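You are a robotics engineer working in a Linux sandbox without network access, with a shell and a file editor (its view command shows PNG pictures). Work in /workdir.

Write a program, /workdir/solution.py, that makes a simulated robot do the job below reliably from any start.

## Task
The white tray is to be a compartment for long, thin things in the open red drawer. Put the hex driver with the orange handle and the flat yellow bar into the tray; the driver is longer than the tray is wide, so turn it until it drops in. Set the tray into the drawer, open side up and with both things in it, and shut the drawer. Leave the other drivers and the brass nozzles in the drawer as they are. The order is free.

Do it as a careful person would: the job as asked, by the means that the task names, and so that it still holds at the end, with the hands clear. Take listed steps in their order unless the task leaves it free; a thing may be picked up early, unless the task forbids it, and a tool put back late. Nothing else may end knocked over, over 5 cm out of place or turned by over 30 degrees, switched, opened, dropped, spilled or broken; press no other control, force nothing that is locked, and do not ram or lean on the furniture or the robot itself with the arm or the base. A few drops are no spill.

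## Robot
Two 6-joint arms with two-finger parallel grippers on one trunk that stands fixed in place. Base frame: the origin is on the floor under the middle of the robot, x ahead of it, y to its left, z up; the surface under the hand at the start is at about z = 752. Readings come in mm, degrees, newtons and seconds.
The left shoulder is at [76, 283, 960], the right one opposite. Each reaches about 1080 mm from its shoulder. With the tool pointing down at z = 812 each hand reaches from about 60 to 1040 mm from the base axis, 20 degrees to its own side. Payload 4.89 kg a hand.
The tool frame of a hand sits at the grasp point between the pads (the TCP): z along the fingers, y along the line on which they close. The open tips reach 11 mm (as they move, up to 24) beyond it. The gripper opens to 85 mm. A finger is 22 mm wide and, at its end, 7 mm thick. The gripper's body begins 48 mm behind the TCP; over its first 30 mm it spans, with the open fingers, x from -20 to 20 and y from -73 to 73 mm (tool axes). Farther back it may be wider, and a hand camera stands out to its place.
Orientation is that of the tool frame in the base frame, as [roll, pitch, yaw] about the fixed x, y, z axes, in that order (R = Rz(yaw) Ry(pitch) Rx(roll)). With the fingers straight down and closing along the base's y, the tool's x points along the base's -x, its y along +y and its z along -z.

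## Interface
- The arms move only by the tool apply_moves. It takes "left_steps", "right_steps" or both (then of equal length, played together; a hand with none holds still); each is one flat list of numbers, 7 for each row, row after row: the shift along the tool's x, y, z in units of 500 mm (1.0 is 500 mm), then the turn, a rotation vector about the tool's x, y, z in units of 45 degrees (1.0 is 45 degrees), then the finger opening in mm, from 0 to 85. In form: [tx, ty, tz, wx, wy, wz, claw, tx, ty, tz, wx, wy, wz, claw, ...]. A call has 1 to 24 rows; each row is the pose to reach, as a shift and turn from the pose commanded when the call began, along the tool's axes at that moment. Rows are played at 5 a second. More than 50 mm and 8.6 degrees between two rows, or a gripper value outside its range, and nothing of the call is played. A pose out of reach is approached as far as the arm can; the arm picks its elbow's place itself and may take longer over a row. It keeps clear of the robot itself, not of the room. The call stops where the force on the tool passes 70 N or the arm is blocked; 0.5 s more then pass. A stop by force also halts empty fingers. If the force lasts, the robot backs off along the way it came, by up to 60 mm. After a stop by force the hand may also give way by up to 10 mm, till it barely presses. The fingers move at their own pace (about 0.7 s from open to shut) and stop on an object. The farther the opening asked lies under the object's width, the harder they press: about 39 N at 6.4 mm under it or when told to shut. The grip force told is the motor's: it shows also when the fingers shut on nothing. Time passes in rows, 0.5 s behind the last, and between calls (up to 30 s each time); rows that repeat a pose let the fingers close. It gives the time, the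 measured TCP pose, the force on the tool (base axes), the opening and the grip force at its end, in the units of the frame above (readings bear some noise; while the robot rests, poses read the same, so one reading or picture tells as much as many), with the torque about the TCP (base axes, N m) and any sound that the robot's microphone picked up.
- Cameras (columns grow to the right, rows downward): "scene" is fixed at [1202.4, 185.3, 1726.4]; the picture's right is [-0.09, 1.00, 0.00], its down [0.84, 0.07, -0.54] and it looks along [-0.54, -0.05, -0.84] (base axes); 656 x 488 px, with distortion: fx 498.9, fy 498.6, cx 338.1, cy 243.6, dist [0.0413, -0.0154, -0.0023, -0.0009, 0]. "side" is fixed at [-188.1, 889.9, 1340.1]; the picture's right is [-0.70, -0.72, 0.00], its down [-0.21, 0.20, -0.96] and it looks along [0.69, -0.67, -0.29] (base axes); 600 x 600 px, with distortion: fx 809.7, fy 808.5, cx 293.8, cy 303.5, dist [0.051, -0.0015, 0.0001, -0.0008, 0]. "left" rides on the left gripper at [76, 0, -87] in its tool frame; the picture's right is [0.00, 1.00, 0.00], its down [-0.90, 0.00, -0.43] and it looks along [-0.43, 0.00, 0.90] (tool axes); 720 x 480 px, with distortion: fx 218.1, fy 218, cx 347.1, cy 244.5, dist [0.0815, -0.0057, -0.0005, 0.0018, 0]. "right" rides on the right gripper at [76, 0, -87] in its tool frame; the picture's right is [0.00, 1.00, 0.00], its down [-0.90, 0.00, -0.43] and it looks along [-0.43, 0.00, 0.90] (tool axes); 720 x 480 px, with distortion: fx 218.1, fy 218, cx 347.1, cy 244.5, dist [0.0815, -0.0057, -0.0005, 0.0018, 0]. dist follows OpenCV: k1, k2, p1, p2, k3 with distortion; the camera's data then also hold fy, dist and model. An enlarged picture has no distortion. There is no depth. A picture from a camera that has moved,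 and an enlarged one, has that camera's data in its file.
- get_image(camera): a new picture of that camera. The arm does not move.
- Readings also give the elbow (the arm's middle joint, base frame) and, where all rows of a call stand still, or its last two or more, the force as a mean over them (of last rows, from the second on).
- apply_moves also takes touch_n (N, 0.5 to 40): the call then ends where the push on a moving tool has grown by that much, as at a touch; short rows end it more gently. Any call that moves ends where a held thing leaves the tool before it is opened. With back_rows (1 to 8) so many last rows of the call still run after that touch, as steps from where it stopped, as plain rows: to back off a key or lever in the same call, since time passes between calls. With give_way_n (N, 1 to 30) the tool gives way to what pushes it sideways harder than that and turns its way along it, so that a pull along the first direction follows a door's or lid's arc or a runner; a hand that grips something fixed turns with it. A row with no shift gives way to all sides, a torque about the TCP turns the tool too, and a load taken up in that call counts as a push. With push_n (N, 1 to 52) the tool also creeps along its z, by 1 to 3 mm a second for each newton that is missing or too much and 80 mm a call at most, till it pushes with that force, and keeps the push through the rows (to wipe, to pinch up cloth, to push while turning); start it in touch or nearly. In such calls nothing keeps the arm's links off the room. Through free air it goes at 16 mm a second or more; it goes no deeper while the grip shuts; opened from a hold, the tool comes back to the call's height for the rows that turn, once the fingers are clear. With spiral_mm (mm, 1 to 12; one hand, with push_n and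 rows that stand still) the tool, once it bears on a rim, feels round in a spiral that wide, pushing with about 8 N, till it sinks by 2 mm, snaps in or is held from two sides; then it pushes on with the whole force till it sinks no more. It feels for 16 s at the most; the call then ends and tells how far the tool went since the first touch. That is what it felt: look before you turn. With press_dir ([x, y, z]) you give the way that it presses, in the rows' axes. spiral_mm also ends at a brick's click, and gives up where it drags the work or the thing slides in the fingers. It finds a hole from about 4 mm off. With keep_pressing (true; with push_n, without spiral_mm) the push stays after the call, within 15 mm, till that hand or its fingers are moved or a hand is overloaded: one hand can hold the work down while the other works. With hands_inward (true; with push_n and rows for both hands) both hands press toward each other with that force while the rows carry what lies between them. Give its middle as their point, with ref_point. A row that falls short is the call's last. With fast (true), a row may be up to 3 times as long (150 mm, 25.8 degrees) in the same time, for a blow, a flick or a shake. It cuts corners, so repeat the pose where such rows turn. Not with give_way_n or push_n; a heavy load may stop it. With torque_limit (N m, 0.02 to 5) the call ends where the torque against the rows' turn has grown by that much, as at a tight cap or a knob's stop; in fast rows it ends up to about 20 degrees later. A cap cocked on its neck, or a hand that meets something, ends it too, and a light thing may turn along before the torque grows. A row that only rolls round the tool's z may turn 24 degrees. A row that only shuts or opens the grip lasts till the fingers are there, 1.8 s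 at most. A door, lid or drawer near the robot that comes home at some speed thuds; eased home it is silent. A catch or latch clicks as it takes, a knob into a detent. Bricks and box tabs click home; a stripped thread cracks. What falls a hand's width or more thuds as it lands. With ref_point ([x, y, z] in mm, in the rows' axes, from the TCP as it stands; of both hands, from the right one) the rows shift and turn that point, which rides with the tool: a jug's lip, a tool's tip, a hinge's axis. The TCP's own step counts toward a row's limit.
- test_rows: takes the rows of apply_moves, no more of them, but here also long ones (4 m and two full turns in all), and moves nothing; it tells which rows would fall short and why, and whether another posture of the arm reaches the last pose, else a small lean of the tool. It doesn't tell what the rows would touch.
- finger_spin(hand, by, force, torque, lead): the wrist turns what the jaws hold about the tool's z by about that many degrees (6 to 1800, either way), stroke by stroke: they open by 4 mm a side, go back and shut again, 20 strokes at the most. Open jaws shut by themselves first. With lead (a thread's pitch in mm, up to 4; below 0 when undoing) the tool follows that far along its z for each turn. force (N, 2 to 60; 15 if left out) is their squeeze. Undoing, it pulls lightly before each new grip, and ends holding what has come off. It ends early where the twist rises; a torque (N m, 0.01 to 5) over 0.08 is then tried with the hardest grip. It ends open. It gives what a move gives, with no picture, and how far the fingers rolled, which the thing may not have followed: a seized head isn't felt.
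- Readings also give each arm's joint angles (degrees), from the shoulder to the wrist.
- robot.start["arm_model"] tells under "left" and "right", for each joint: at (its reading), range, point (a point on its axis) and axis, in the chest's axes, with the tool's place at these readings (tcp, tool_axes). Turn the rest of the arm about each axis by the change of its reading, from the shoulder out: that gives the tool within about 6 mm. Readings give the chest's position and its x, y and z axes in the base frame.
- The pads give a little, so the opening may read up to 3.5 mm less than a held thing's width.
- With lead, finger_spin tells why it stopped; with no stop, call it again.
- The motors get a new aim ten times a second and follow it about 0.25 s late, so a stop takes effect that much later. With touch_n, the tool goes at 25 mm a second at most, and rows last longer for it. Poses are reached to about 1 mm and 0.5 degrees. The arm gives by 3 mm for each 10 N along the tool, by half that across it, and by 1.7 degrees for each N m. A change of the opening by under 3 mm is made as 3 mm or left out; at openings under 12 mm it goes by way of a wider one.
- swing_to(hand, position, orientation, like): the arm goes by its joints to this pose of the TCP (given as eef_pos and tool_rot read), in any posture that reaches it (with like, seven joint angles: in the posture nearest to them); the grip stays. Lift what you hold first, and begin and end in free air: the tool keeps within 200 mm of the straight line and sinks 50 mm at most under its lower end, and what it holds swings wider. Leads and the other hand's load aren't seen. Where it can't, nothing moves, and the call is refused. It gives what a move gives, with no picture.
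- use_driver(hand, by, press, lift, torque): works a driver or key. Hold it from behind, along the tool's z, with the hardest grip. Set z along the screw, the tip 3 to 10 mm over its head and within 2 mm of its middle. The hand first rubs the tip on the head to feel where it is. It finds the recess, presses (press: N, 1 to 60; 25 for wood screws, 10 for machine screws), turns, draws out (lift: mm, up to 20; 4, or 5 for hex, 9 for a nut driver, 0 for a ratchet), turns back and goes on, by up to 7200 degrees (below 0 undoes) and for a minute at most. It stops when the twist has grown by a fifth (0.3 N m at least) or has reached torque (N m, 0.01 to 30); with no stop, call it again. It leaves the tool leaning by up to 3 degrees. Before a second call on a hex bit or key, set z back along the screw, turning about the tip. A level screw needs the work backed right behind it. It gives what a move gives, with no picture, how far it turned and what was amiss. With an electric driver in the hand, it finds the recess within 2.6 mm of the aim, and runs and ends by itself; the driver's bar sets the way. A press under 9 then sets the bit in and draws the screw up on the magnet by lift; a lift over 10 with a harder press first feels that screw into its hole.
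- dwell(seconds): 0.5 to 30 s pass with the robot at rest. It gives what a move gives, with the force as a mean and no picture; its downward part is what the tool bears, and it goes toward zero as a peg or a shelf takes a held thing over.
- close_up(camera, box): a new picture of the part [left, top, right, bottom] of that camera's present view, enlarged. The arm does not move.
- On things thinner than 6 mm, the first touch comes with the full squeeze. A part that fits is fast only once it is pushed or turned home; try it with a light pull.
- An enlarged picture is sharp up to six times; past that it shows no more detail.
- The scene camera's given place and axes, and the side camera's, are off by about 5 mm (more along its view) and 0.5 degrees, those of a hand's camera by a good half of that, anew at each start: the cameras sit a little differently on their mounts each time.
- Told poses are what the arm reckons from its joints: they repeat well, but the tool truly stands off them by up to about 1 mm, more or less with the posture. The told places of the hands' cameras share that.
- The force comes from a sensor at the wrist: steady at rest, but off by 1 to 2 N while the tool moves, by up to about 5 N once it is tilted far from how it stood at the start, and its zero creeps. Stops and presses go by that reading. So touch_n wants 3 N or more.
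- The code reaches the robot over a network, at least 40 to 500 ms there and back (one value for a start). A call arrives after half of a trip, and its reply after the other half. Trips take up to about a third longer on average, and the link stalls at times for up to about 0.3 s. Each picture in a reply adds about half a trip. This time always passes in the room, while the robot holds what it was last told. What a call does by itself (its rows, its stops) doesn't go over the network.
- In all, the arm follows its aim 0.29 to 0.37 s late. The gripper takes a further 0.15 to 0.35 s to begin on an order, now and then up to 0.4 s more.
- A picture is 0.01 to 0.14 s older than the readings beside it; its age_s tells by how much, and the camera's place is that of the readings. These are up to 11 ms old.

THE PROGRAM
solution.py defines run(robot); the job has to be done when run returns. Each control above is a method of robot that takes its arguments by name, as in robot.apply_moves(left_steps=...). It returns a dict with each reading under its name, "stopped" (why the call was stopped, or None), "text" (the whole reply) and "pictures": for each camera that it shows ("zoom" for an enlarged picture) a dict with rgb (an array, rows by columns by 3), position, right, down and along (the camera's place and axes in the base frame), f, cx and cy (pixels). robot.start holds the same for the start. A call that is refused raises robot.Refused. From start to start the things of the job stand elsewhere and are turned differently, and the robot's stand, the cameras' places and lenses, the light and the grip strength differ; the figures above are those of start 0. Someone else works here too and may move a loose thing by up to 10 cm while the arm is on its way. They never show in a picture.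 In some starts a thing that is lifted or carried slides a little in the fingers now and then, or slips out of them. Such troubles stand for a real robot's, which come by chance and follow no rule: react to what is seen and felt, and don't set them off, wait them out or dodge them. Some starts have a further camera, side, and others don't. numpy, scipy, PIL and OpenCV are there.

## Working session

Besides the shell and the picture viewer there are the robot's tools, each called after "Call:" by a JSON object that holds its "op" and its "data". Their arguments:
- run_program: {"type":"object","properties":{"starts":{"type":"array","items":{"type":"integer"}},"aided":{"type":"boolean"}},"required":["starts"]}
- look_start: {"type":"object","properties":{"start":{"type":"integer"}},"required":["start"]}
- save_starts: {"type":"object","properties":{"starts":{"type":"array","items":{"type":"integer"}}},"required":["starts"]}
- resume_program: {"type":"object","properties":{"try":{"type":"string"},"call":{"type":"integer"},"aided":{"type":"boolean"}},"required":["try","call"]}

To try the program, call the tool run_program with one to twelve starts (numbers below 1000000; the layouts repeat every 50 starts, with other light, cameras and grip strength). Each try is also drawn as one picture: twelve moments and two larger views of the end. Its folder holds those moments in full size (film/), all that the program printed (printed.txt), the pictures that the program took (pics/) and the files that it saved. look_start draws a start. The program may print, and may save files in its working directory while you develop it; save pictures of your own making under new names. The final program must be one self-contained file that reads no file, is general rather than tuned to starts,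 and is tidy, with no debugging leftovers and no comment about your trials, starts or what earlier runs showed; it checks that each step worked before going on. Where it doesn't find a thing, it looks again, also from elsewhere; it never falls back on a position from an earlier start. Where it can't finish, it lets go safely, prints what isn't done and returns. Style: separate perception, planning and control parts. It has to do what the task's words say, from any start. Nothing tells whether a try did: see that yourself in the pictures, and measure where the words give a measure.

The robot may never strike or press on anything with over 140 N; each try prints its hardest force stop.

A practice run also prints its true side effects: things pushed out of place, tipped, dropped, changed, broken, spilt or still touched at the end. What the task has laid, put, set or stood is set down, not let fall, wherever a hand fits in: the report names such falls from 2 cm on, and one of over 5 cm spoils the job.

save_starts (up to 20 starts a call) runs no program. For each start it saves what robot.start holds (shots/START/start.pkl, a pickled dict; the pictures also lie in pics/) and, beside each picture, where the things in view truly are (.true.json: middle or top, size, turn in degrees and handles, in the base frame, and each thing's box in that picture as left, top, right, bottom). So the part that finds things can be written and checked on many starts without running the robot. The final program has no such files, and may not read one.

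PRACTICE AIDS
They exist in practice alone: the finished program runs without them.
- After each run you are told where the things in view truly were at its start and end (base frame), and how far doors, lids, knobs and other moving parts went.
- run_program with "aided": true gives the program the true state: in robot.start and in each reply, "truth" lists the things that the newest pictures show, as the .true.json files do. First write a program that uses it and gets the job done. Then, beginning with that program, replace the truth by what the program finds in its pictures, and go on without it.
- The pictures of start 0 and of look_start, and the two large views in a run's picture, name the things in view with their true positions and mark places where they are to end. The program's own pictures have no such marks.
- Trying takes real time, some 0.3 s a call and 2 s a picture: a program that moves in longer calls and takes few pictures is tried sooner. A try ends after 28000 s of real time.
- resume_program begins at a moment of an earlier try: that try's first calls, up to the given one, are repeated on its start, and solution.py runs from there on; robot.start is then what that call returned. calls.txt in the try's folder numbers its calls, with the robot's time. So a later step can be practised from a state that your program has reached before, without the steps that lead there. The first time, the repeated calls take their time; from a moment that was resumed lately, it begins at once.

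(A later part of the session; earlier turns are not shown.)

```bash
cd /workdir && cat src/30_control.py src/40_job.py
```

```text
# ======================================================================================
# Control
# ======================================================================================

class Body:
    """The robot's moves and senses, with its latest readings."""
    MOST_ROWS = 24

    def __init__(self, robot):
        self.robot = robot
        self.reading = robot.start
        self.opening = {hand: WIDE_OPEN for hand in HANDS}   # as last asked for
        self.moved = False

    def pose(self, hand):
        pose = frame(*self.reading[f"{hand}_eef_pos"])
        pose[:3, :3] = Rotation.from_euler("xyz", self.reading[f"{hand}_tool_rot"], degrees=True).as_matrix()
        return pose

    def gap(self, hand):
        return self.reading[f"{hand}_finger_gap"]

    def play(self, hand, poses, **options):
        """One call, with a row for each pose.  Returns why it stopped, or None."""
        steps = inverse(self.pose(hand)) @ np.asarray(poses)
        turns = Rotation.from_matrix(steps[:, :3, :3]).as_rotvec(degrees=True)
        rows = np.column_stack([steps[:, :3, 3] / 500, turns / 45, np.full(len(steps), self.opening[hand])])
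        self.reading = self.robot.apply_moves(**{f"{hand}_steps": rows.ravel().tolist()}, **options)
        self.moved = True
        return self.reading["stopped"]

    def follow(self, hand, path, stride=45.0, **options):
        """Go along a path, by `stride` a row at most, easing in and out."""
        effort = np.maximum(distance(path[1:], path[:-1]) / stride,
                            angle_between(path[1:], path[:-1]) / min(6.5, stride / 4))
        done = np.concatenate([[0], np.cumsum(effort)])
        for leg in np.array_split(np.arange(1, len(path)), int(done[-1] / (self.MOST_ROWS - 3)) + 1):
            first, last = done[leg[0] - 1], done[leg[-1]]
            weights = np.ones(min(int(np.ceil(last - first)) + 1, self.MOST_ROWS))
            weights[[0, -1]] = 0.5
            marks = np.interp(first + (last - first) * np.cumsum(weights) / weights.sum(), done, range(len(path)))
            stopped = self.play(hand, [self.between(path, mark) for mark in marks], **options)
            if stopped:
                return stopped
        return None

    @staticmethod
    def between(path, mark):
        index = min(int(mark), len(path) - 2)
        step, part = inverse(path[index]) @ path[index + 1], frame()
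        part[:3, 3] = step[:3, 3] * (mark - index)
        part[:3, :3] = Rotation.from_rotvec(Rotation.from_matrix(step[:3, :3]).as_rotvec() * (mark - index)).as_matrix()
        return path[index] @ part

    def go(self, hand, goal, stride=30.0, **options):
        return self.follow(hand, line(self.pose(hand), goal), stride, **options)

    def set_fingers(self, hand, opening):
        """Open or shut the fingers where the hand is; gives the gap they come to."""
        self.opening[hand] = float(np.clip(opening, 0, WIDE_OPEN))
        self.play(hand, [self.pose(hand)] * 2)
        return self.gap(hand)


class Eyes:
    """Takes pictures; the hands' cameras are corrected by what they see of the fingers."""

    def __init__(self, body, arms):
        self.body, self.arms = body, arms
        self.cameras = {name: Camera(picture) for name, picture in body.robot.start["pictures"].items()}
        self.mounts = {hand: inverse(body.pose(hand)) @ self.cameras[hand].pose for hand in HANDS}
        self.shifts = {hand: np.zeros(3) for hand in HANDS}

    def view(self, name):
        return self.prepare(name, self.body.robot.get_image(camera=name)["pictures"][name], whole=True)

    def all_views(self):
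        """A view from every camera; till the robot has moved, those of the start will do."""
        if self.body.moved:
            return [self.view(name) for name in self.cameras]
        return [self.prepare(name, picture, whole=True) for name, picture in self.body.robot.start["pictures"].items()]

    def close_up(self, hand, points):
        camera = self.cameras[hand]
        camera.pose = self.body.pose(hand) @ self.mounts[hand]
        reply = self.body.robot.close_up(camera=hand, box=camera.box_around(points))
        return self.prepare(hand, reply["pictures"]["zoom"], whole=False)

    def prepare(self, name, picture, whole):
        view = View(picture)
        if name in HANDS:
            tool, gap = self.body.pose(name), self.body.gap(name)
            shift = camera_shift(view, tool, gap) if whole and gap > WIDE_OPEN - 5 else None
            self.shifts[name] = self.shifts[name] if shift is None else shift
            view.pose[:3, 3] += tool[:3, :3] @ self.shifts[name]
        for hand, arm in self.arms.items():
            tool = self.body.pose(hand)
            centres, radii = hand_spheres(np.array(self.body.gap(hand)))
            view.spheres += (*zip(transform(tool, centres), radii), *zip(arm.solve(tool[None])[2][0], Arm.RADII))
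        return view


# ======================================================================================
# The job
# ======================================================================================

class Job:
    MOST_SETBACKS = 16
    MOST_MOVES = 32
    OVERVIEWS = ((165, 250), (165, -130))                         # on the bench
    FURTHER_VIEWS = ((330, 60), (110, 480), (110, -400), (60, 60))

    def __init__(self, robot):
        self.body = Body(robot)
        self.arms = {hand: Arm(robot.start, hand) for hand in HANDS}
        self.eyes = Eyes(self.body, self.arms)
        self.world = World()
        self.last_seen = {}   # Kind -> where a thing was before it was lost from view
        self.looks = []       # poses from which the hands have looked in vain
        self.surveyed = self.shut = False

    def run(self):
        setbacks = 0
        for _ in range(self.MOST_MOVES):
            try:
                self.step()
            except Setback as setback:
                print(f"Setback: {setback}.")
                setbacks += 1
                if setbacks > self.MOST_SETBACKS:
                    raise Stuck("too many steps have failed") from setback
            if self.shut:
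                return
        raise Stuck("too many moves were needed")

    def step(self):
        if not self.surveyed:
            self.survey()
        for kind in (TRAY, *TOOLS):
            if kind not in self.world.things:
                self.locate(kind)
        if self.world.tray_stowed() and not self.world.loose_tools():
            self.shut_drawer()
            return
        move = plan_move(self.world, self.arms)
        if move is None:
            self.looks += [self.body.pose(hand) for hand in HANDS]
            self.survey_bench()
            raise Setback("no way was found to take the next thing")
        handled = riders(self.world, move.grasp.kind)
        self.approach(move.grasp)
        if move.grasp.pins:
            self.draw_out(move)
        else:
            self.transfer(move)
        self.inspect(move.grasp.hand, (TRAY, *TOOLS) if move.goal == "drawer" else
                     (TRAY, *handled) if move.goal == "tray" else handled)

    def unfinished(self):
        """What is not known to be done."""
        world = self.world
        left = [f"the {kind.name} is not in the tray" for kind in world.loose_tools()]
        left += [] if TRAY in world.things and world.tray_stowed() else ["the tray is not in the drawer"]
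        return left + ([] if self.shut else ["the drawer is not shut"])

    # ---- Moving through free air ----

    def travel(self, hand, goal, opening):
        body = self.body
        path = plan_path(Room(self.world), self.arms[hand], body.pose(hand), goal, max(opening, body.gap(hand)))
        if path is None:
            raise Setback(f"the {hand} hand has no free way")
        body.opening[hand] = opening
        self.arrive(hand, path, 45.0)

    def arrive(self, hand, path, stride):
        stopped = self.body.follow(hand, path, stride)
        if stopped or distance(self.body.pose(hand), path[-1]) > 6 + 0.015 * distance(path[0], path[-1]):
            raise Setback(f"the {hand} hand did not get through ({stopped or 'out of reach'})")

    def park(self, hand):
        goal = frame(340, 600 * self.arms[hand].side, 1150) @ TOOL_DOWN
        if distance(self.body.pose(hand), goal) > 30:
            self.travel(hand, goal, WIDE_OPEN)

    def make_way(self, hand):
        self.park(HANDS[1 - HANDS.index(hand)])

    # ---- Looking ----

    def look_at(self, target, reach):
        """Bring a hand's camera over a point, the nearer hand if it can; gives that hand."""
        def farness(hand):
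            return np.linalg.norm(self.arms[hand].base - target) + 0.3 * distance(self.body.pose(hand), frame(*target))

        for hand in sorted(HANDS, key=farness):
            goal = plan_look(Room(self.world), self.arms[hand], self.eyes.mounts[hand], target, reach,
                             self.body.pose(hand), WIDE_OPEN, self.looks)
            if goal is not None:
                self.make_way(hand)
                self.travel(hand, goal, WIDE_OPEN)
                return hand
        return None

    def survey(self):
        """Find the drawer and the bench, roughly at first, and then all that lies about."""
        for x in (None, 380, 480):
            if x is not None:
                for hand, arm in self.arms.items():
                    self.travel(hand, frame(x, 200 * arm.side, 1200) @ TOOL_DOWN, WIDE_OPEN)
            views = self.eyes.all_views()
            if self.place_furniture(views):
                break
        else:
            raise Stuck("the open drawer was not found")
        self.survey_drawer(views)
        self.survey_bench()
        self.surveyed = True

    def place_furniture(self, views):
        drawer = find_drawer(views)
        bench = None if drawer is None else find_bench(views, drawer)
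        if bench is not None:
            self.world.drawer, self.world.bench = drawer, bench
        return bench is not None

    def survey_drawer(self, views):
        world = self.world
        hand = self.look_at(transform(world.drawer, [(0.5 * world.drawer_gap(), 0, DRAWER_FLOOR + 60)])[0], 440)
        view = hand and self.eyes.view(hand)
        if not view or find_drawer([view]) is None or not self.place_furniture([view, *views]):
            self.looks += [self.body.pose(hand)] if hand else []
            raise Setback("the drawer does not show from above")
        world.contents = find_contents(view, world)

    def survey_bench(self):
        world, views, grains = self.world, [], {}
        self.forget(list(world.things))
        for x, y in self.OVERVIEWS:
            hand = self.look_at(transform(world.bench, [(x, y, BENCH_TOP)])[0], 400)
            if hand is None:
                continue
            views.append(self.eyes.view(hand))
            for kind in (TRAY, *TOOLS):
                seen = search(views[-1], world, kind)
                grain = seen and np.linalg.norm(seen.pose[:3, 3] - views[-1].position) / seen.share
                if seen and grain < grains.get(kind, np.inf):
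                    world.things[kind], grains[kind] = seen.pose, grain
                    self.refresh(self.close_up(hand, [kind]), [kind], known_way=False)
        for kind in (TRAY, *TOOLS):
            if kind not in world.things:
                self.locate(kind)
        world.clutter = find_clutter(views, world)

    def locate(self, kind):
        """Search for a thing: where it last was, where any camera glimpses it, and then everywhere."""
        world = self.world
        former = [self.last_seen[kind]] if kind in self.last_seen else []
        glimpses = (search(self.eyes.view(name), world, kind) for name in self.eyes.cameras)
        sweep = [*transform(world.bench, [(x, y, BENCH_TOP) for x, y in self.OVERVIEWS + self.FURTHER_VIEWS]),
                 *transform(world.drawer, [(world.drawer_gap() / 2, y, DRAWER_FLOOR) for y in (120, -120)])]
        for target in itertools.chain(former, (seen.pose[:3, 3] for seen in glimpses if seen), sweep, sweep):
            hand = self.look_at(target, 270)
            seen = hand and search(self.eyes.view(hand), world, kind)
            if seen and np.linalg.norm(seen.pose[:3, 3] - target) > 90:
                hand = self.look_at(seen.pose[:3, 3], 270) or hand
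                seen = search(self.eyes.view(hand), world, kind) or seen
            if seen:
                world.things[kind] = seen.pose
                self.refresh(self.close_up(hand, [kind]), [kind], known_way=False)
                self.looks.clear()
                return
            self.looks += [self.body.pose(hand)] if hand else []
        raise Stuck(f"the {kind.name} was not found")

    def close_up(self, hand, kinds):
        return self.eyes.close_up(hand, np.concatenate([
            transform(self.world.things[kind], corners(grown(kind.extent, 18))) for kind in kinds]))

    def forget(self, kinds):
        for kind in set(kinds) & set(self.world.things):
            self.last_seen[kind] = self.world.ground_under(self.world.things.pop(kind))

    def refresh(self, view, kinds, known_way=True):
        """Bring the things up to date with a view; gives those that were not where expected."""
        missed = []
        for kind in kinds:
            seen = settle(view, self.world, kind, self.world.things[kind], known_way)
            if seen and seen.share > 0.3:
                self.world.shift(kind, seen.pose)
            else:
                missed.append(kind)
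        return missed

    def inspect(self, hand, kinds, view=None):
        """Look closely at things.  Those that have gone are searched for, from here and
        from higher up, or else forgotten."""
        missed = self.refresh(view or self.close_up(hand, kinds), kinds)
        for rise in (0, 130):
            if missed and (not rise or self.rise(hand, rise)):
                view = self.eyes.view(hand)
                for kind in list(missed):
                    seen = search(view, self.world, kind)
                    if seen:
                        self.world.shift(kind, seen.pose)
                        missed.remove(kind)
        if missed:
            self.forget(missed)
            raise Setback(f"the {' and the '.join(kind.name for kind in missed)} cannot be seen where expected")

    def rise(self, hand, height):
        """Go straight up, if there is room."""
        now = self.body.pose(hand)
        path = straight_way(Room(self.world, without=TOOLS), self.arms[hand], now, frame(z=height) @ now,
                            self.body.gap(hand), 10.0)
        return path is not None and not self.body.follow(hand, path, 30.0)

    # ---- Handling ----

    def holds(self, hand, kind):
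        return self.body.opening[hand] == 0 and 0.5 * kind.thickness < self.body.gap(hand) < kind.thickness + 4

    def approach(self, grasp):
        """Bring the hand above a thing, until a look from there finds it in line with the fingers."""
        hand, kind = grasp.hand, grasp.kind
        handled = riders(self.world, kind)
        self.make_way(hand)
        for _ in range(4):
            try:
                self.travel(hand, grasp.hover_pose(self.world), grasp.opening)
            except Setback:
                self.world.misses.append(grasp.pick_pose(self.world))
                raise
            self.inspect(hand, handled)
            if riders(self.world, kind) != handled or not still_fits(self.world, self.arms[hand], grasp):
                raise Setback(f"the {kind.name} cannot be taken as planned")
            if distance(self.body.pose(hand), grasp.hover_pose(self.world)) < 15:
                return
        raise Setback(f"the {kind.name} does not stay put")

    def transfer(self, move):
        """Take a thing and deliver it.  If that fails, it has to be looked for anew."""
        handled = riders(self.world, move.grasp.kind)
        try:
            self.take(move.grasp)
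            self.deliver(move)
        except Setback:
            self.set_aside(move.grasp)
            self.forget(handled)
            raise

    def take(self, grasp):
        """Come down on a thing, shut the fingers on it and lift it."""
        body, hand, kind = self.body, grasp.hand, grasp.kind
        pick = grasp.pick_pose(self.world)
        body.go(hand, pick @ frame(z=-0.65 * APPROACH))
        body.go(hand, pick, touch_n=6)
        if distance(body.pose(hand), pick) > 4:
            self.world.misses.append(pick)
            raise Setback(f"the fingers met something above the {kind.name}")
        body.set_fingers(hand, 0)
        if not self.holds(hand, kind):
            self.world.misses.append(pick)
            raise Setback(f"the fingers missed the {kind.name}")
        self.arrive(hand, line(body.pose(hand), frame(z=grasp.lift_height()) @ body.pose(hand)), 12.0)

    def check_hold(self, grasp, held, also=()):
        """Make sure of the grip and measure it.  Gives the tool in the thing's frame, and the view."""
        hand, kind = grasp.hand, grasp.kind
        if not self.holds(hand, kind):
            raise Setback(f"the {kind.name} has slipped out of the fingers")
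        tool = self.body.pose(hand)
        self.world = moved(self.world, kind, tool @ inverse(held))
        if not grasp.balanced:
            return held, None
        view = self.close_up(hand, [kind, *also])
        pose = see_in_hand(view, kind, self.world.things[kind])
        if pose is not None:
            self.world = moved(self.world, kind, pose)
        return inverse(self.world.things[kind]) @ tool, view

    def deliver(self, move):
        """Carry the held thing to its goal and set it down there."""
        grasp, body = move.grasp, self.body
        hand, kind, arm = grasp.hand, grasp.kind, self.arms[grasp.hand]
        held, _ = self.check_hold(grasp, grasp.held)
        place, blocked = None, []
        for _ in range(8):
            checked = place is not None
            goals = move.goals(self.world, place, blocked)
            place, _ = best_place(self.world, arm, kind, held, goals, body.pose(hand), reserve=0.0)
            path = None if place is None else plan_carry(self.world, arm, grasp, held, body.pose(hand), place)
            if path is None:
                raise Setback(f"the {kind.name} cannot be brought to its place")
            self.arrive(hand, path, 30.0)
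            if checked and distance(path[0], path[-1]) < 8 and angle_between(path[0], path[-1]) < 4:
                if self.lower(hand, kind, place @ held, slack=min(7 + 4 * len(blocked), 15)):
                    self.world = moved(self.world, kind, place)
                    self.release(hand, release_opening(kind))
                    return
                blocked.append(place)
            held, view = self.check_hold(grasp, held, [TRAY] * (move.goal == "tray"))
            if move.goal == "tray":
                self.inspect(hand, [TRAY], view)
        raise Setback(f"the {kind.name} does not go down into its place")

    def lower(self, hand, kind, goal, slack):
        """Set the held thing down by touch.  If it comes to rest too high, lift it again."""
        above = self.body.pose(hand)
        self.body.go(hand, frame(z=-10) @ goal, touch_n=4)
        if not self.holds(hand, kind):
            raise Setback(f"the {kind.name} has slipped out of the fingers")
        if self.body.pose(hand)[2, 3] < goal[2, 3] + slack:
            return True
        self.body.go(hand, above, 12.0)
        return False

    def draw_out(self, move):
        """Pin a tool under the shut finger tips and slide it to its spot."""
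        grasp, body = move.grasp, self.body
        hand, contact = grasp.hand, grasp.pick_pose(self.world)
        place = move.spots[0][0]
        body.go(hand, frame(z=PIN_RUN_UP) @ contact, touch_n=6)
        body.go(hand, frame(z=-5) @ contact, 2.0, touch_n=3)
        if distance(body.pose(hand), contact) < 3.5:
            pressing = frame(z=-1.5) @ body.pose(hand)
            body.follow(hand, line(pressing, frame(*(place - self.world.things[grasp.kind])[:3, 3]) @ pressing), 10.0)
            self.world.things[grasp.kind] = place
        else:
            self.world.misses.append(contact)
        body.go(hand, frame(z=PIN_RUN_UP) @ body.pose(hand), 12.0)
        body.go(hand, body.pose(hand) @ frame(z=-APPROACH), 15.0)

    def release(self, hand, opening):
        self.body.set_fingers(hand, opening)
        self.body.go(hand, self.body.pose(hand) @ frame(z=-APPROACH), 15.0)

    def set_aside(self, grasp):
        """After a failed step: put what is still held on a free spot, and get the fingers clear."""
        if self.holds(grasp.hand, grasp.kind):
            places, costs = free_spots(self.world, grasp.kind)
            try:
                return self.deliver(Move(grasp, "bench", (places[:300], costs[:300])))
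            except Setback as setback:
                print(f"Setback: {setback}.")
        self.world = moved(self.world, grasp.kind, self.body.pose(grasp.hand) @ inverse(grasp.held))
        self.let_go(grasp.hand, grasp.opening)

    def let_go(self, hand, opening):
        """Set down whatever the hand holds right where it is, and draw the fingers back."""
        if self.body.opening[hand] == 0 and self.body.gap(hand) > 1:
            self.body.go(hand, frame(z=-220) @ self.body.pose(hand), touch_n=4)
        self.release(hand, max(opening, self.body.gap(hand)))

    def shut_drawer(self):
        plan = plan_push(self.world, self.arms)
        if plan is None:
            raise Stuck("neither hand can push the drawer home")
        hand, push = plan
        self.make_way(hand)
        start = self.world.drawer @ frame(-PUSH_RUN_UP) @ push
        self.travel(hand, frame(z=70) @ start, 0.0)
        self.arrive(hand, line(self.body.pose(hand), start), 20.0)
        for _ in range(3):
            if self.push_drawer(hand, push) and self.world.drawer_gap() < 8:
                self.shut = True
                return
        raise Stuck(f"the drawer stopped {self.world.drawer_gap():.0f} mm short of home")

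    def push_drawer(self, hand, push):
        """Meet the drawer's front softly, slide it in and ease it home.  Tells whether it came to a stop."""
        body, world = self.body, self.world
        gap = world.drawer_gap()
        for travel, stride, force in ((8, 2.0, 12), (gap - 22, 5.0, 12), (gap + 14, 1.0, 10)):
            stopped = body.go(hand, world.drawer @ frame(max(travel, 8)) @ push, stride, touch_n=force)
            if stopped:
                break
        travelled = (inverse(world.drawer) @ body.pose(hand))[0, 3] - push[0, 3]
        world.drawer = world.drawer @ frame(max(travelled, 0))
        body.go(hand, world.drawer @ frame(-2 * PUSH_RUN_UP) @ push, 15.0)
        return stopped is not None


def run(robot):
    job = Job(robot)
    try:
        job.run()
    except (Stuck, robot.Refused) as trouble:
        for hand in HANDS:
            if job.body.opening[hand] == 0:
                job.let_go(hand, job.body.gap(hand) + 10)
        print(f"Gave up: {trouble}. Not done: {'; '.join(job.unfinished())}.")
    else:
        print("Done: both things lie in the tray, the tray is in the drawer, and the drawer is shut.")
    for hand in HANDS:
        try:
            job.park(hand)
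        except (Setback, robot.Refused) as trouble:
            print(f"Not parked: {trouble}.")
```

```bash
cd /workdir && sed -n 1,300p src/20_plan.py
```

```text
# ======================================================================================
# Planning: reach and clearance
# ======================================================================================

FAR = 40.0           # clearances are told up to this
CARRY_HEIGHT = 36.0  # under a carried thing: it clears the tray's rim and the clutter
DRAG_HEIGHT = 3.0    # for a thing taken off its balance, which is drawn along the top
APPROACH = 60.0      # the last stretch to a grasp, along the fingers
PUSH_RUN_UP = 22.0   # before the fingers meet the drawer's front
PIN_RUN_UP = 10.0    # above a tool that is to be pinned
PIN_TRAVEL = 190.0   # the farthest that it is slid
TIP_GAP = 1.5        # between the finger tips and what the thing lies on
RESERVE = 5.0        # of the arm's range, kept in a plan for how the thing may come to sit in the fingers


def thing_points(kind):
    """Points along the outer edges of a thing, in its frame."""
    points = []
    for box in kind.parts:
        xs, ys = (np.linspace(low, high, int((high - low) / 16) + 2) for low, high in (box[0:2], box[2:4]))
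        points += [(x, y, z) for x in xs for y in ys for z in box[4:6]
                   if x in box[0:2] or y in box[2:4]]
    return np.unique(np.array(points), axis=0)


class Room:
    """The obstacles, each a box with a margin for how well its place is known."""

    def __init__(self, world, without=()):
        self.boxes = [(np.eye(4), box, 10.0) for box in TRUNK]
        if world.bench is not None:
            self.boxes += [(world.bench, BENCH_SLAB, 0.0)]
            self.boxes += [(world.bench, box, 0.0) for box in BENCH_BODY]
            self.boxes += [(world.bench, box, 6.0) for box in PRINTER]
            self.boxes += [(world.drawer, box, 0.0) for box in (DRAWER_FRONT, *DRAWER_BOX)]
        self.boxes += [(pose, box, 3.0) for pose, box in world.clutter + world.contents]
        self.boxes += [(pose, box, 1.0) for kind, pose in world.things.items() if kind not in without
                       for box in kind.parts]

    def clearance(self, points, radii=0.0, floor=-np.inf):
        """The least gap for each set of spheres; what ends at or under `floor` is left out."""
        points = np.asarray(points, np.float32)
        radii = np.asarray(radii, np.float32)
        least = np.full(len(points), FAR)
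        if not len(points):
            return least
        low, high = points.min(1) - radii.max() - FAR, points.max(1) + radii.max() + FAR
        for pose, box, margin in self.boxes:
            ends = transform(pose, corners(box))
            if ends[:, 2].max() <= floor + 0.5:
                continue
            near = np.flatnonzero(np.all((low < ends.max(0)) & (high > ends.min(0)), 1))
            if len(near):
                middle, half = ends.mean(0).astype(np.float32), np.float32(np.diff(box)[::2] / 2)
                beyond = np.abs((points[near] - middle) @ np.float32(pose[:3, :3])) - half
                gap = np.linalg.norm(np.maximum(beyond, 0), axis=-1) + np.minimum(beyond.max(-1), 0)
                least[near] = np.minimum(least[near], (gap - radii).min(1) - margin)
        return least

    def check(self, arm, poses, opening, floor=-np.inf, carried=None):
        """Clearance and joint reserve for tool poses; out of reach, the clearance is -FAR.
        The fingers may come down to `floor`.  `carried` holds points in the tool's frame."""
        spare, _, links = arm.solve(poses)
        clear = np.full(len(poses), -FAR)
        ok = np.flatnonzero(spare > 0)
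        centres, radii = hand_spheres(np.broadcast_to(opening, len(poses))[ok].astype(float))
        centres = transform(poses[ok], centres)
        above = (centres[..., 2] - radii)[:, radii > 8].min(1) - floor
        gaps = [self.clearance(centres, radii, floor), self.clearance(links[ok], Arm.RADII),
                np.where(above > 0, FAR, above)]
        if carried is not None:
            gaps.append(self.clearance(transform(poses[ok], carried), floor=floor))
        clear[ok] = np.min(gaps, 0)
        return clear, spare


def strain(clear, spare):
    """The cost of being close to obstacles and to the ends of the arm's range."""
    return 1.5 * np.maximum(12 - clear, 0) + 0.6 * np.maximum(15 - spare, 0)


# ======================================================================================
# Planning: paths
# ======================================================================================

def line(a, b, winding=0):
    """Closely spaced poses on the straight way; the turn about the vertical comes apart
    from the rest, so that what is held level at both ends stays level."""
    spin = wrap(yaw_of(b) - yaw_of(a)) + 360 * winding
    rest = Rotation.from_matrix((turn("z", -spin) @ b)[:3, :3] @ a[:3, :3].T).as_rotvec()
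    count = int(max(distance(a, b) / 8, (abs(spin) + np.degrees(np.linalg.norm(rest))) / 2.5)) + 2
    share = np.linspace(0, 1, count)[:, None]
    poses = turn("z", spin * share[:, 0])
    poses[:, :3, :3] = poses[:, :3, :3] @ Rotation.from_rotvec(rest * share).as_matrix() @ a[:3, :3]
    poses[:, :3, 3] = a[:3, 3] + (b - a)[:3, 3] * share
    return poses


def straight_way(room, arm, a, b, opening, wanted, floor=-np.inf, carried=None):
    """The straight way, turning whichever way the wrist allows, if it keeps the wanted
    clearance; near its ends, what those have will do.  Else None."""
    short = wrap(yaw_of(b) - yaw_of(a))
    for winding in (0, -np.sign(short)):
        poses = line(a, b, winding)
        spare, roll, _ = arm.solve(poses)
        if spare.min() > min(0, spare[0] - 1) and spare[-1] > 0 and np.abs(np.diff(roll)).max() < 90:
            reached = poses[spare > 0]
            clear = room.check(arm, reached, opening, floor, carried)[0]
            near_ends = [clear[end] - 1 + 0.08 * np.maximum(distance(reached, poses[end]) - 40, 0) for end in (0, -1)]
            if np.all(clear >= np.minimum(wanted, np.minimum(*near_ends))):
                return poses
    return None


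def plan_path(room, arm, start, goal, opening, carried=None):
    """Poses from start to goal, by as few and short detours as will do; None if none does."""
    nodes = [start, goal]
    for end in (start, goal):
        back = np.append((arm.base - end[:3, 3])[:2], 0)
        back /= np.linalg.norm(back)
        attitudes = [end] if carried is not None else [end, levelled(end, end[2, 3]) @ TOOL_DOWN]
        for pose, up, away in itertools.product(attitudes, (0, 50, 160), (0, 70, 180)):
            nodes.append(frame(*(back * away + [0, 0, up])) @ pose)
    nodes += [frame(*goal[:2, 3], start[2, 3]) @ frame(*-goal[:3, 3]) @ goal,
              frame(*start[:2, 3], goal[2, 3]) @ frame(*-start[:3, 3]) @ start]
    for end, ahead, z in itertools.product((start, goal), (430, 600), (1020, 1170)):
        nodes.append(frame(*(arm.base[:2] + [ahead, 0] - end[:2, 3]), z - end[2, 3]) @ end)
    nodes = np.array(nodes)
    usable = room.check(arm, nodes, opening, carried=carried)[0] > 10
    usable[:2] = True
    nodes = nodes[usable]
    length = distance(nodes[:, None], nodes[None]) + 1.5 * angle_between(nodes[:, None], nodes[None]) + 40
    queue, done = [(length[0, 1], 0.0, 0, 0)], {}
    while queue and 1 not in done:
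        _, cost, node, parent = heapq.heappop(queue)
        if node in done:
            continue
        way = nodes[:1] if node == 0 else straight_way(room, arm, nodes[parent], nodes[node], opening, 10.0,
                                                       carried=carried)
        if way is not None:
            done[node] = way if node == 0 else np.concatenate([done[parent], way[1:]])
            for other in set(range(len(nodes))) - set(done):
                total = cost + length[node, other]
                heapq.heappush(queue, (total + length[other, 1], total, other, node))
    return done.get(1)


def plan_look(room, arm, camera_in_tool, target, reach, now, opening, avoid=()):
    """A tool pose that brings the target into the free part of the hand camera's picture,
    from about `reach` away and as steeply as may be, and not as in the poses to avoid."""
    yaw, lean, away = grid(np.arange(-150, 151, 15), np.arange(-10, 41, 10), (reach, 0.8 * reach))
    poses = frame(yaw=yaw) @ TOOL_DOWN @ turn("y", -lean)
    cameras = poses @ camera_in_tool
    sight = cameras[:, :3, :3] @ [0.0, -np.sin(np.radians(19)), np.cos(np.radians(19))]
    poses[:, :3, 3] = target - away[:, None] * sight - cameras[:, :3, 3]
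    clear, spare = room.check(arm, poses, opening)
    cost = np.degrees(np.arccos(-sight[:, 2])) + 0.1 * np.abs(yaw) + 0.04 * angle_between(poses, now)
    cost += 50 * (1 - away / reach) + strain(clear - 20, spare)
    for other in avoid:
        cost += np.maximum(90 - angle_between(poses, other), 0)
    cost[clear < 15] = np.inf
    return poses[np.argmin(cost)] if np.isfinite(cost.min()) else None


# ======================================================================================
# Planning: grasps and places
# ======================================================================================

@dataclass
class Grasp:
    hand: str
    kind: Kind
    tool: np.ndarray   # the tool in the thing's frame, as the fingers come down
    held: np.ndarray   # the same once they have shut, which squares the thing up
    floor: float       # what lies under the tips, over the thing's foot
    opening: float
    balanced: bool     # the thing hangs level from this grasp
    cost: float

    @property
    def pins(self):
        """The fingers stay shut, and only press on the thing's top."""
        return self.opening == 0

    def pick_pose(self, world):
        return world.things[self.kind] @ self.tool

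    def hover_pose(self, world):
        return self.pick_pose(world) @ frame(z=-APPROACH)

    def lifted_pose(self, world):
        return frame(z=self.lift_height()) @ self.pick_pose(world)

    def lift_height(self):
        return CARRY_HEIGHT if self.balanced else 0.0 if self.pins else DRAG_HEIGHT


def release_opening(kind):
    return max(kind.thickness + 8, 14.0)


def riders(world, kind):
    """The thing and what moves with it."""
    return (kind, *world.load()) if kind is TRAY else (kind,)


def grasp_table(kind, plain):
    """Ways to take a thing, in its frame.  The fingers may lean along it, stand askew to
    it and cant a little sideways; `plain` keeps to the nearly upright, square ones."""
    leans = (0, -12, 12) if plain else (0, -12, 12, -24, 24, -35, 35, -45, 45, -55, 55)
    skews, cants = ((0,), (0,)) if plain else ((0, -12, 12, -24, 24), (0, -10, 10))
    site, flip, lean, skew, cant, slack = grid(range(len(kind.sites)), (0, 180), leans, skews, cants, (9.0, 4.5))
    x, y, floor, direction = np.array(kind.sites, float)[site.astype(int)].T
    slope, height = np.radians(np.abs(lean)), kind.extent[5] - floor
    footprint = 2 * FINGER_HALF_WIDTH / np.cos(slope) + height * np.tan(slope)
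    opening = kind.thickness / np.cos(np.radians(skew)) + footprint * np.tan(np.radians(np.abs(skew))) + 2 * slack
    opening = np.maximum(opening + height * np.tan(np.radians(np.abs(cant))), 13.0)
    attitude = TOOL_DOWN @ turn("y", lean) @ turn("x", cant)
    low_corner = FINGER_HALF_WIDTH * np.abs(attitude[:, 2, 0]) + (opening / 2 + FINGER_TIP) * np.abs(attitude[:, 2, 1])
    tips = frame(9 * attitude[:, 0, 2], 0, floor + TIP_GAP + low_corner)
    tool, held = (frame(x, y, 0, direction + flip + angle) @ tips @ attitude @ frame(z=-tip_reach(kind.thickness))
                  for angle in (skew, 0))
    offset = np.abs(np.where(direction == 0, x - kind.balance, 30 + np.abs(y)))
    balanced = (offset < 16) & (cant == 0)
    if kind is TRAY:
        balanced &= np.abs(lean) < 25
    cost = (0.5 * np.abs(lean) + 1.2 * np.abs(skew) + 2.5 * np.abs(cant) + 0.5 * offset + 1.5 * (9 - slack))
    keep = balanced if plain else slice(None)
    return tool[keep], held[keep], floor[keep], opening[keep], balanced[keep], cost[keep]


def pin_table(kind):
    """Ways to press an edge of the shut finger tips on a tool's top, laid out like grasps."""
    along = np.linspace(kind.outline[:, 0].min() + 6, kind.outline[:, 0].max() - 6, 7)
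    x, heading, lean = grid(along, np.arange(0, 360, 15), np.outer((20, 32, 44, 56, 66), (-1, 1)).ravel())
    tool = (frame(x, 0, kind.extent[5], heading) @ TOOL_DOWN @ turn("y", lean)
            @ frame(FINGER_HALF_WIDTH * np.sign(lean), 0, -tip_reach(0)))
    nothing = np.zeros(len(x))
    return tool, tool, nothing, nothing, nothing > 0, 0.3 * np.abs(lean) + 0.2 * np.abs(x - kind.balance)


def find_grasps(world, arms, kind, plain=False, pin=False):
    """The grasps that an arm can reach and come down to, cheapest first."""
    pose = world.things[kind]
    tool, held, floor, opening, balanced, cost = pin_table(kind) if pin else grasp_table(kind, plain)
    if not pin and pose[2, 3] > world.ground_under(pose)[2] + TRAY_FLOOR + 1:   # keep off what props it up
        tool, held = frame(z=2.5) @ tool, frame(z=2.5) @ held
    room, others = Room(world), Room(world, without=riders(world, kind))
    beside = Room(world, without=(kind,))
    squared = pose @ tool @ inverse(held)
    for miss in world.misses:
        cost = cost + 40 * (distance(pose @ tool, miss) + angle_between(pose @ tool, miss) < 14)
    points = thing_points(kind)
    squeeze = min(0.0, others.clearance(transform(pose, points)[None], floor=pose[2, 3])[0] - 2)
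    grasps = []
    for hand, arm in arms.items():
        lifted = frame(z=np.where(balanced, CARRY_HEIGHT, PIN_RUN_UP if pin else DRAG_HEIGHT)) @ pose @ tool
        stages = [(beside, pose @ tool), (beside, lifted), (room, pose @ tool @ frame(z=-APPROACH)),
                  (beside, pose @ tool @ frame(z=-APPROACH / 3))]
        ok = np.flatnonzero(np.min([arm.solve(poses)[0] for _, poses in stages], 0) > 0)
        clear, spare = np.full(len(ok), FAR), np.full(len(ok), np.inf)
        for obstacles, poses in stages:
            stage = obstacles.check(arm, poses[ok], opening[ok], pose[2, 3] + floor[0])
            clear, spare = np.minimum(clear, stage[0]), np.minimum(spare, stage[1])
            ok, clear, spare = (values[clear > 0] for values in (ok, clear, spare))
        free = others.clearance(transform(squared[ok], points), floor=pose[2, 3]) > squeeze
        rises = others.clearance(transform(frame(z=CARRY_HEIGHT) @ squared[ok], points)) > 0
        grasps += [Grasp(hand, kind, tool[i], held[i], floor[i], opening[i], bool(balanced[i] and up), cost[i] + extra)
                   for i, extra, up in zip(ok[free], strain(clear, spare)[free], rises[free])]
    return sorted(grasps, key=lambda grasp: grasp.cost)


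def still_fits(world, arm, grasp):
    """Whether a grasp holds good after the things have been seen anew."""
    poses = np.array([grasp.pick_pose(world), grasp.lifted_pose(world),
                      grasp.pick_pose(world) @ frame(z=-APPROACH / 3), grasp.hover_pose(world)])
    floor = world.things[grasp.kind][2, 3] + grasp.floor
    return Room(world, without=(grasp.kind,)).check(arm, poses, grasp.opening, floor)[0].min() > -1.0


def rate_places(world, arm, kind, held, places, reserve=RESERVE):
    """The cost of setting the held thing down at each pose and drawing the hand back."""
    room = Room(world, without=riders(world, kind))
    floor = places[:, 2, 3].min() + (TRAY_FLOOR if kind is TRAY else 0.0)
    tools = places @ held
    cost = np.zeros(len(places))
    for poses in (tools, frame(z=CARRY_HEIGHT) @ tools, tools @ frame(z=-APPROACH)):
        ok = np.flatnonzero(np.isfinite(cost))
        clear, spare = room.check(arm, poses[ok], release_opening(kind), floor)
        cost[ok] = np.where((clear > 0) & (spare > reserve), np.maximum(cost[ok], strain(clear, spare)), np.inf)
    return cost


def lanes_in_tray(world, kind):
    """Poses along the tray's length, and their costs: beside the other tool's lane, and
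    leaving a strip along each long wall for the finger that will lift the tray."""
    lane = 17.0 if kind is DRIVER else 25.0
    y, x, yaw = grid([side * (lane + more) for side in (-1, 1) for more in (0, 3, -4, 6, -10, 11)],
                     (0,) if kind is DRIVER else (0, -14, 14), (0, 180))
    places = levelled(world.things[TRAY], world.things[TRAY][2, 3]) @ frame(x, y, TRAY_FLOOR, yaw)
```

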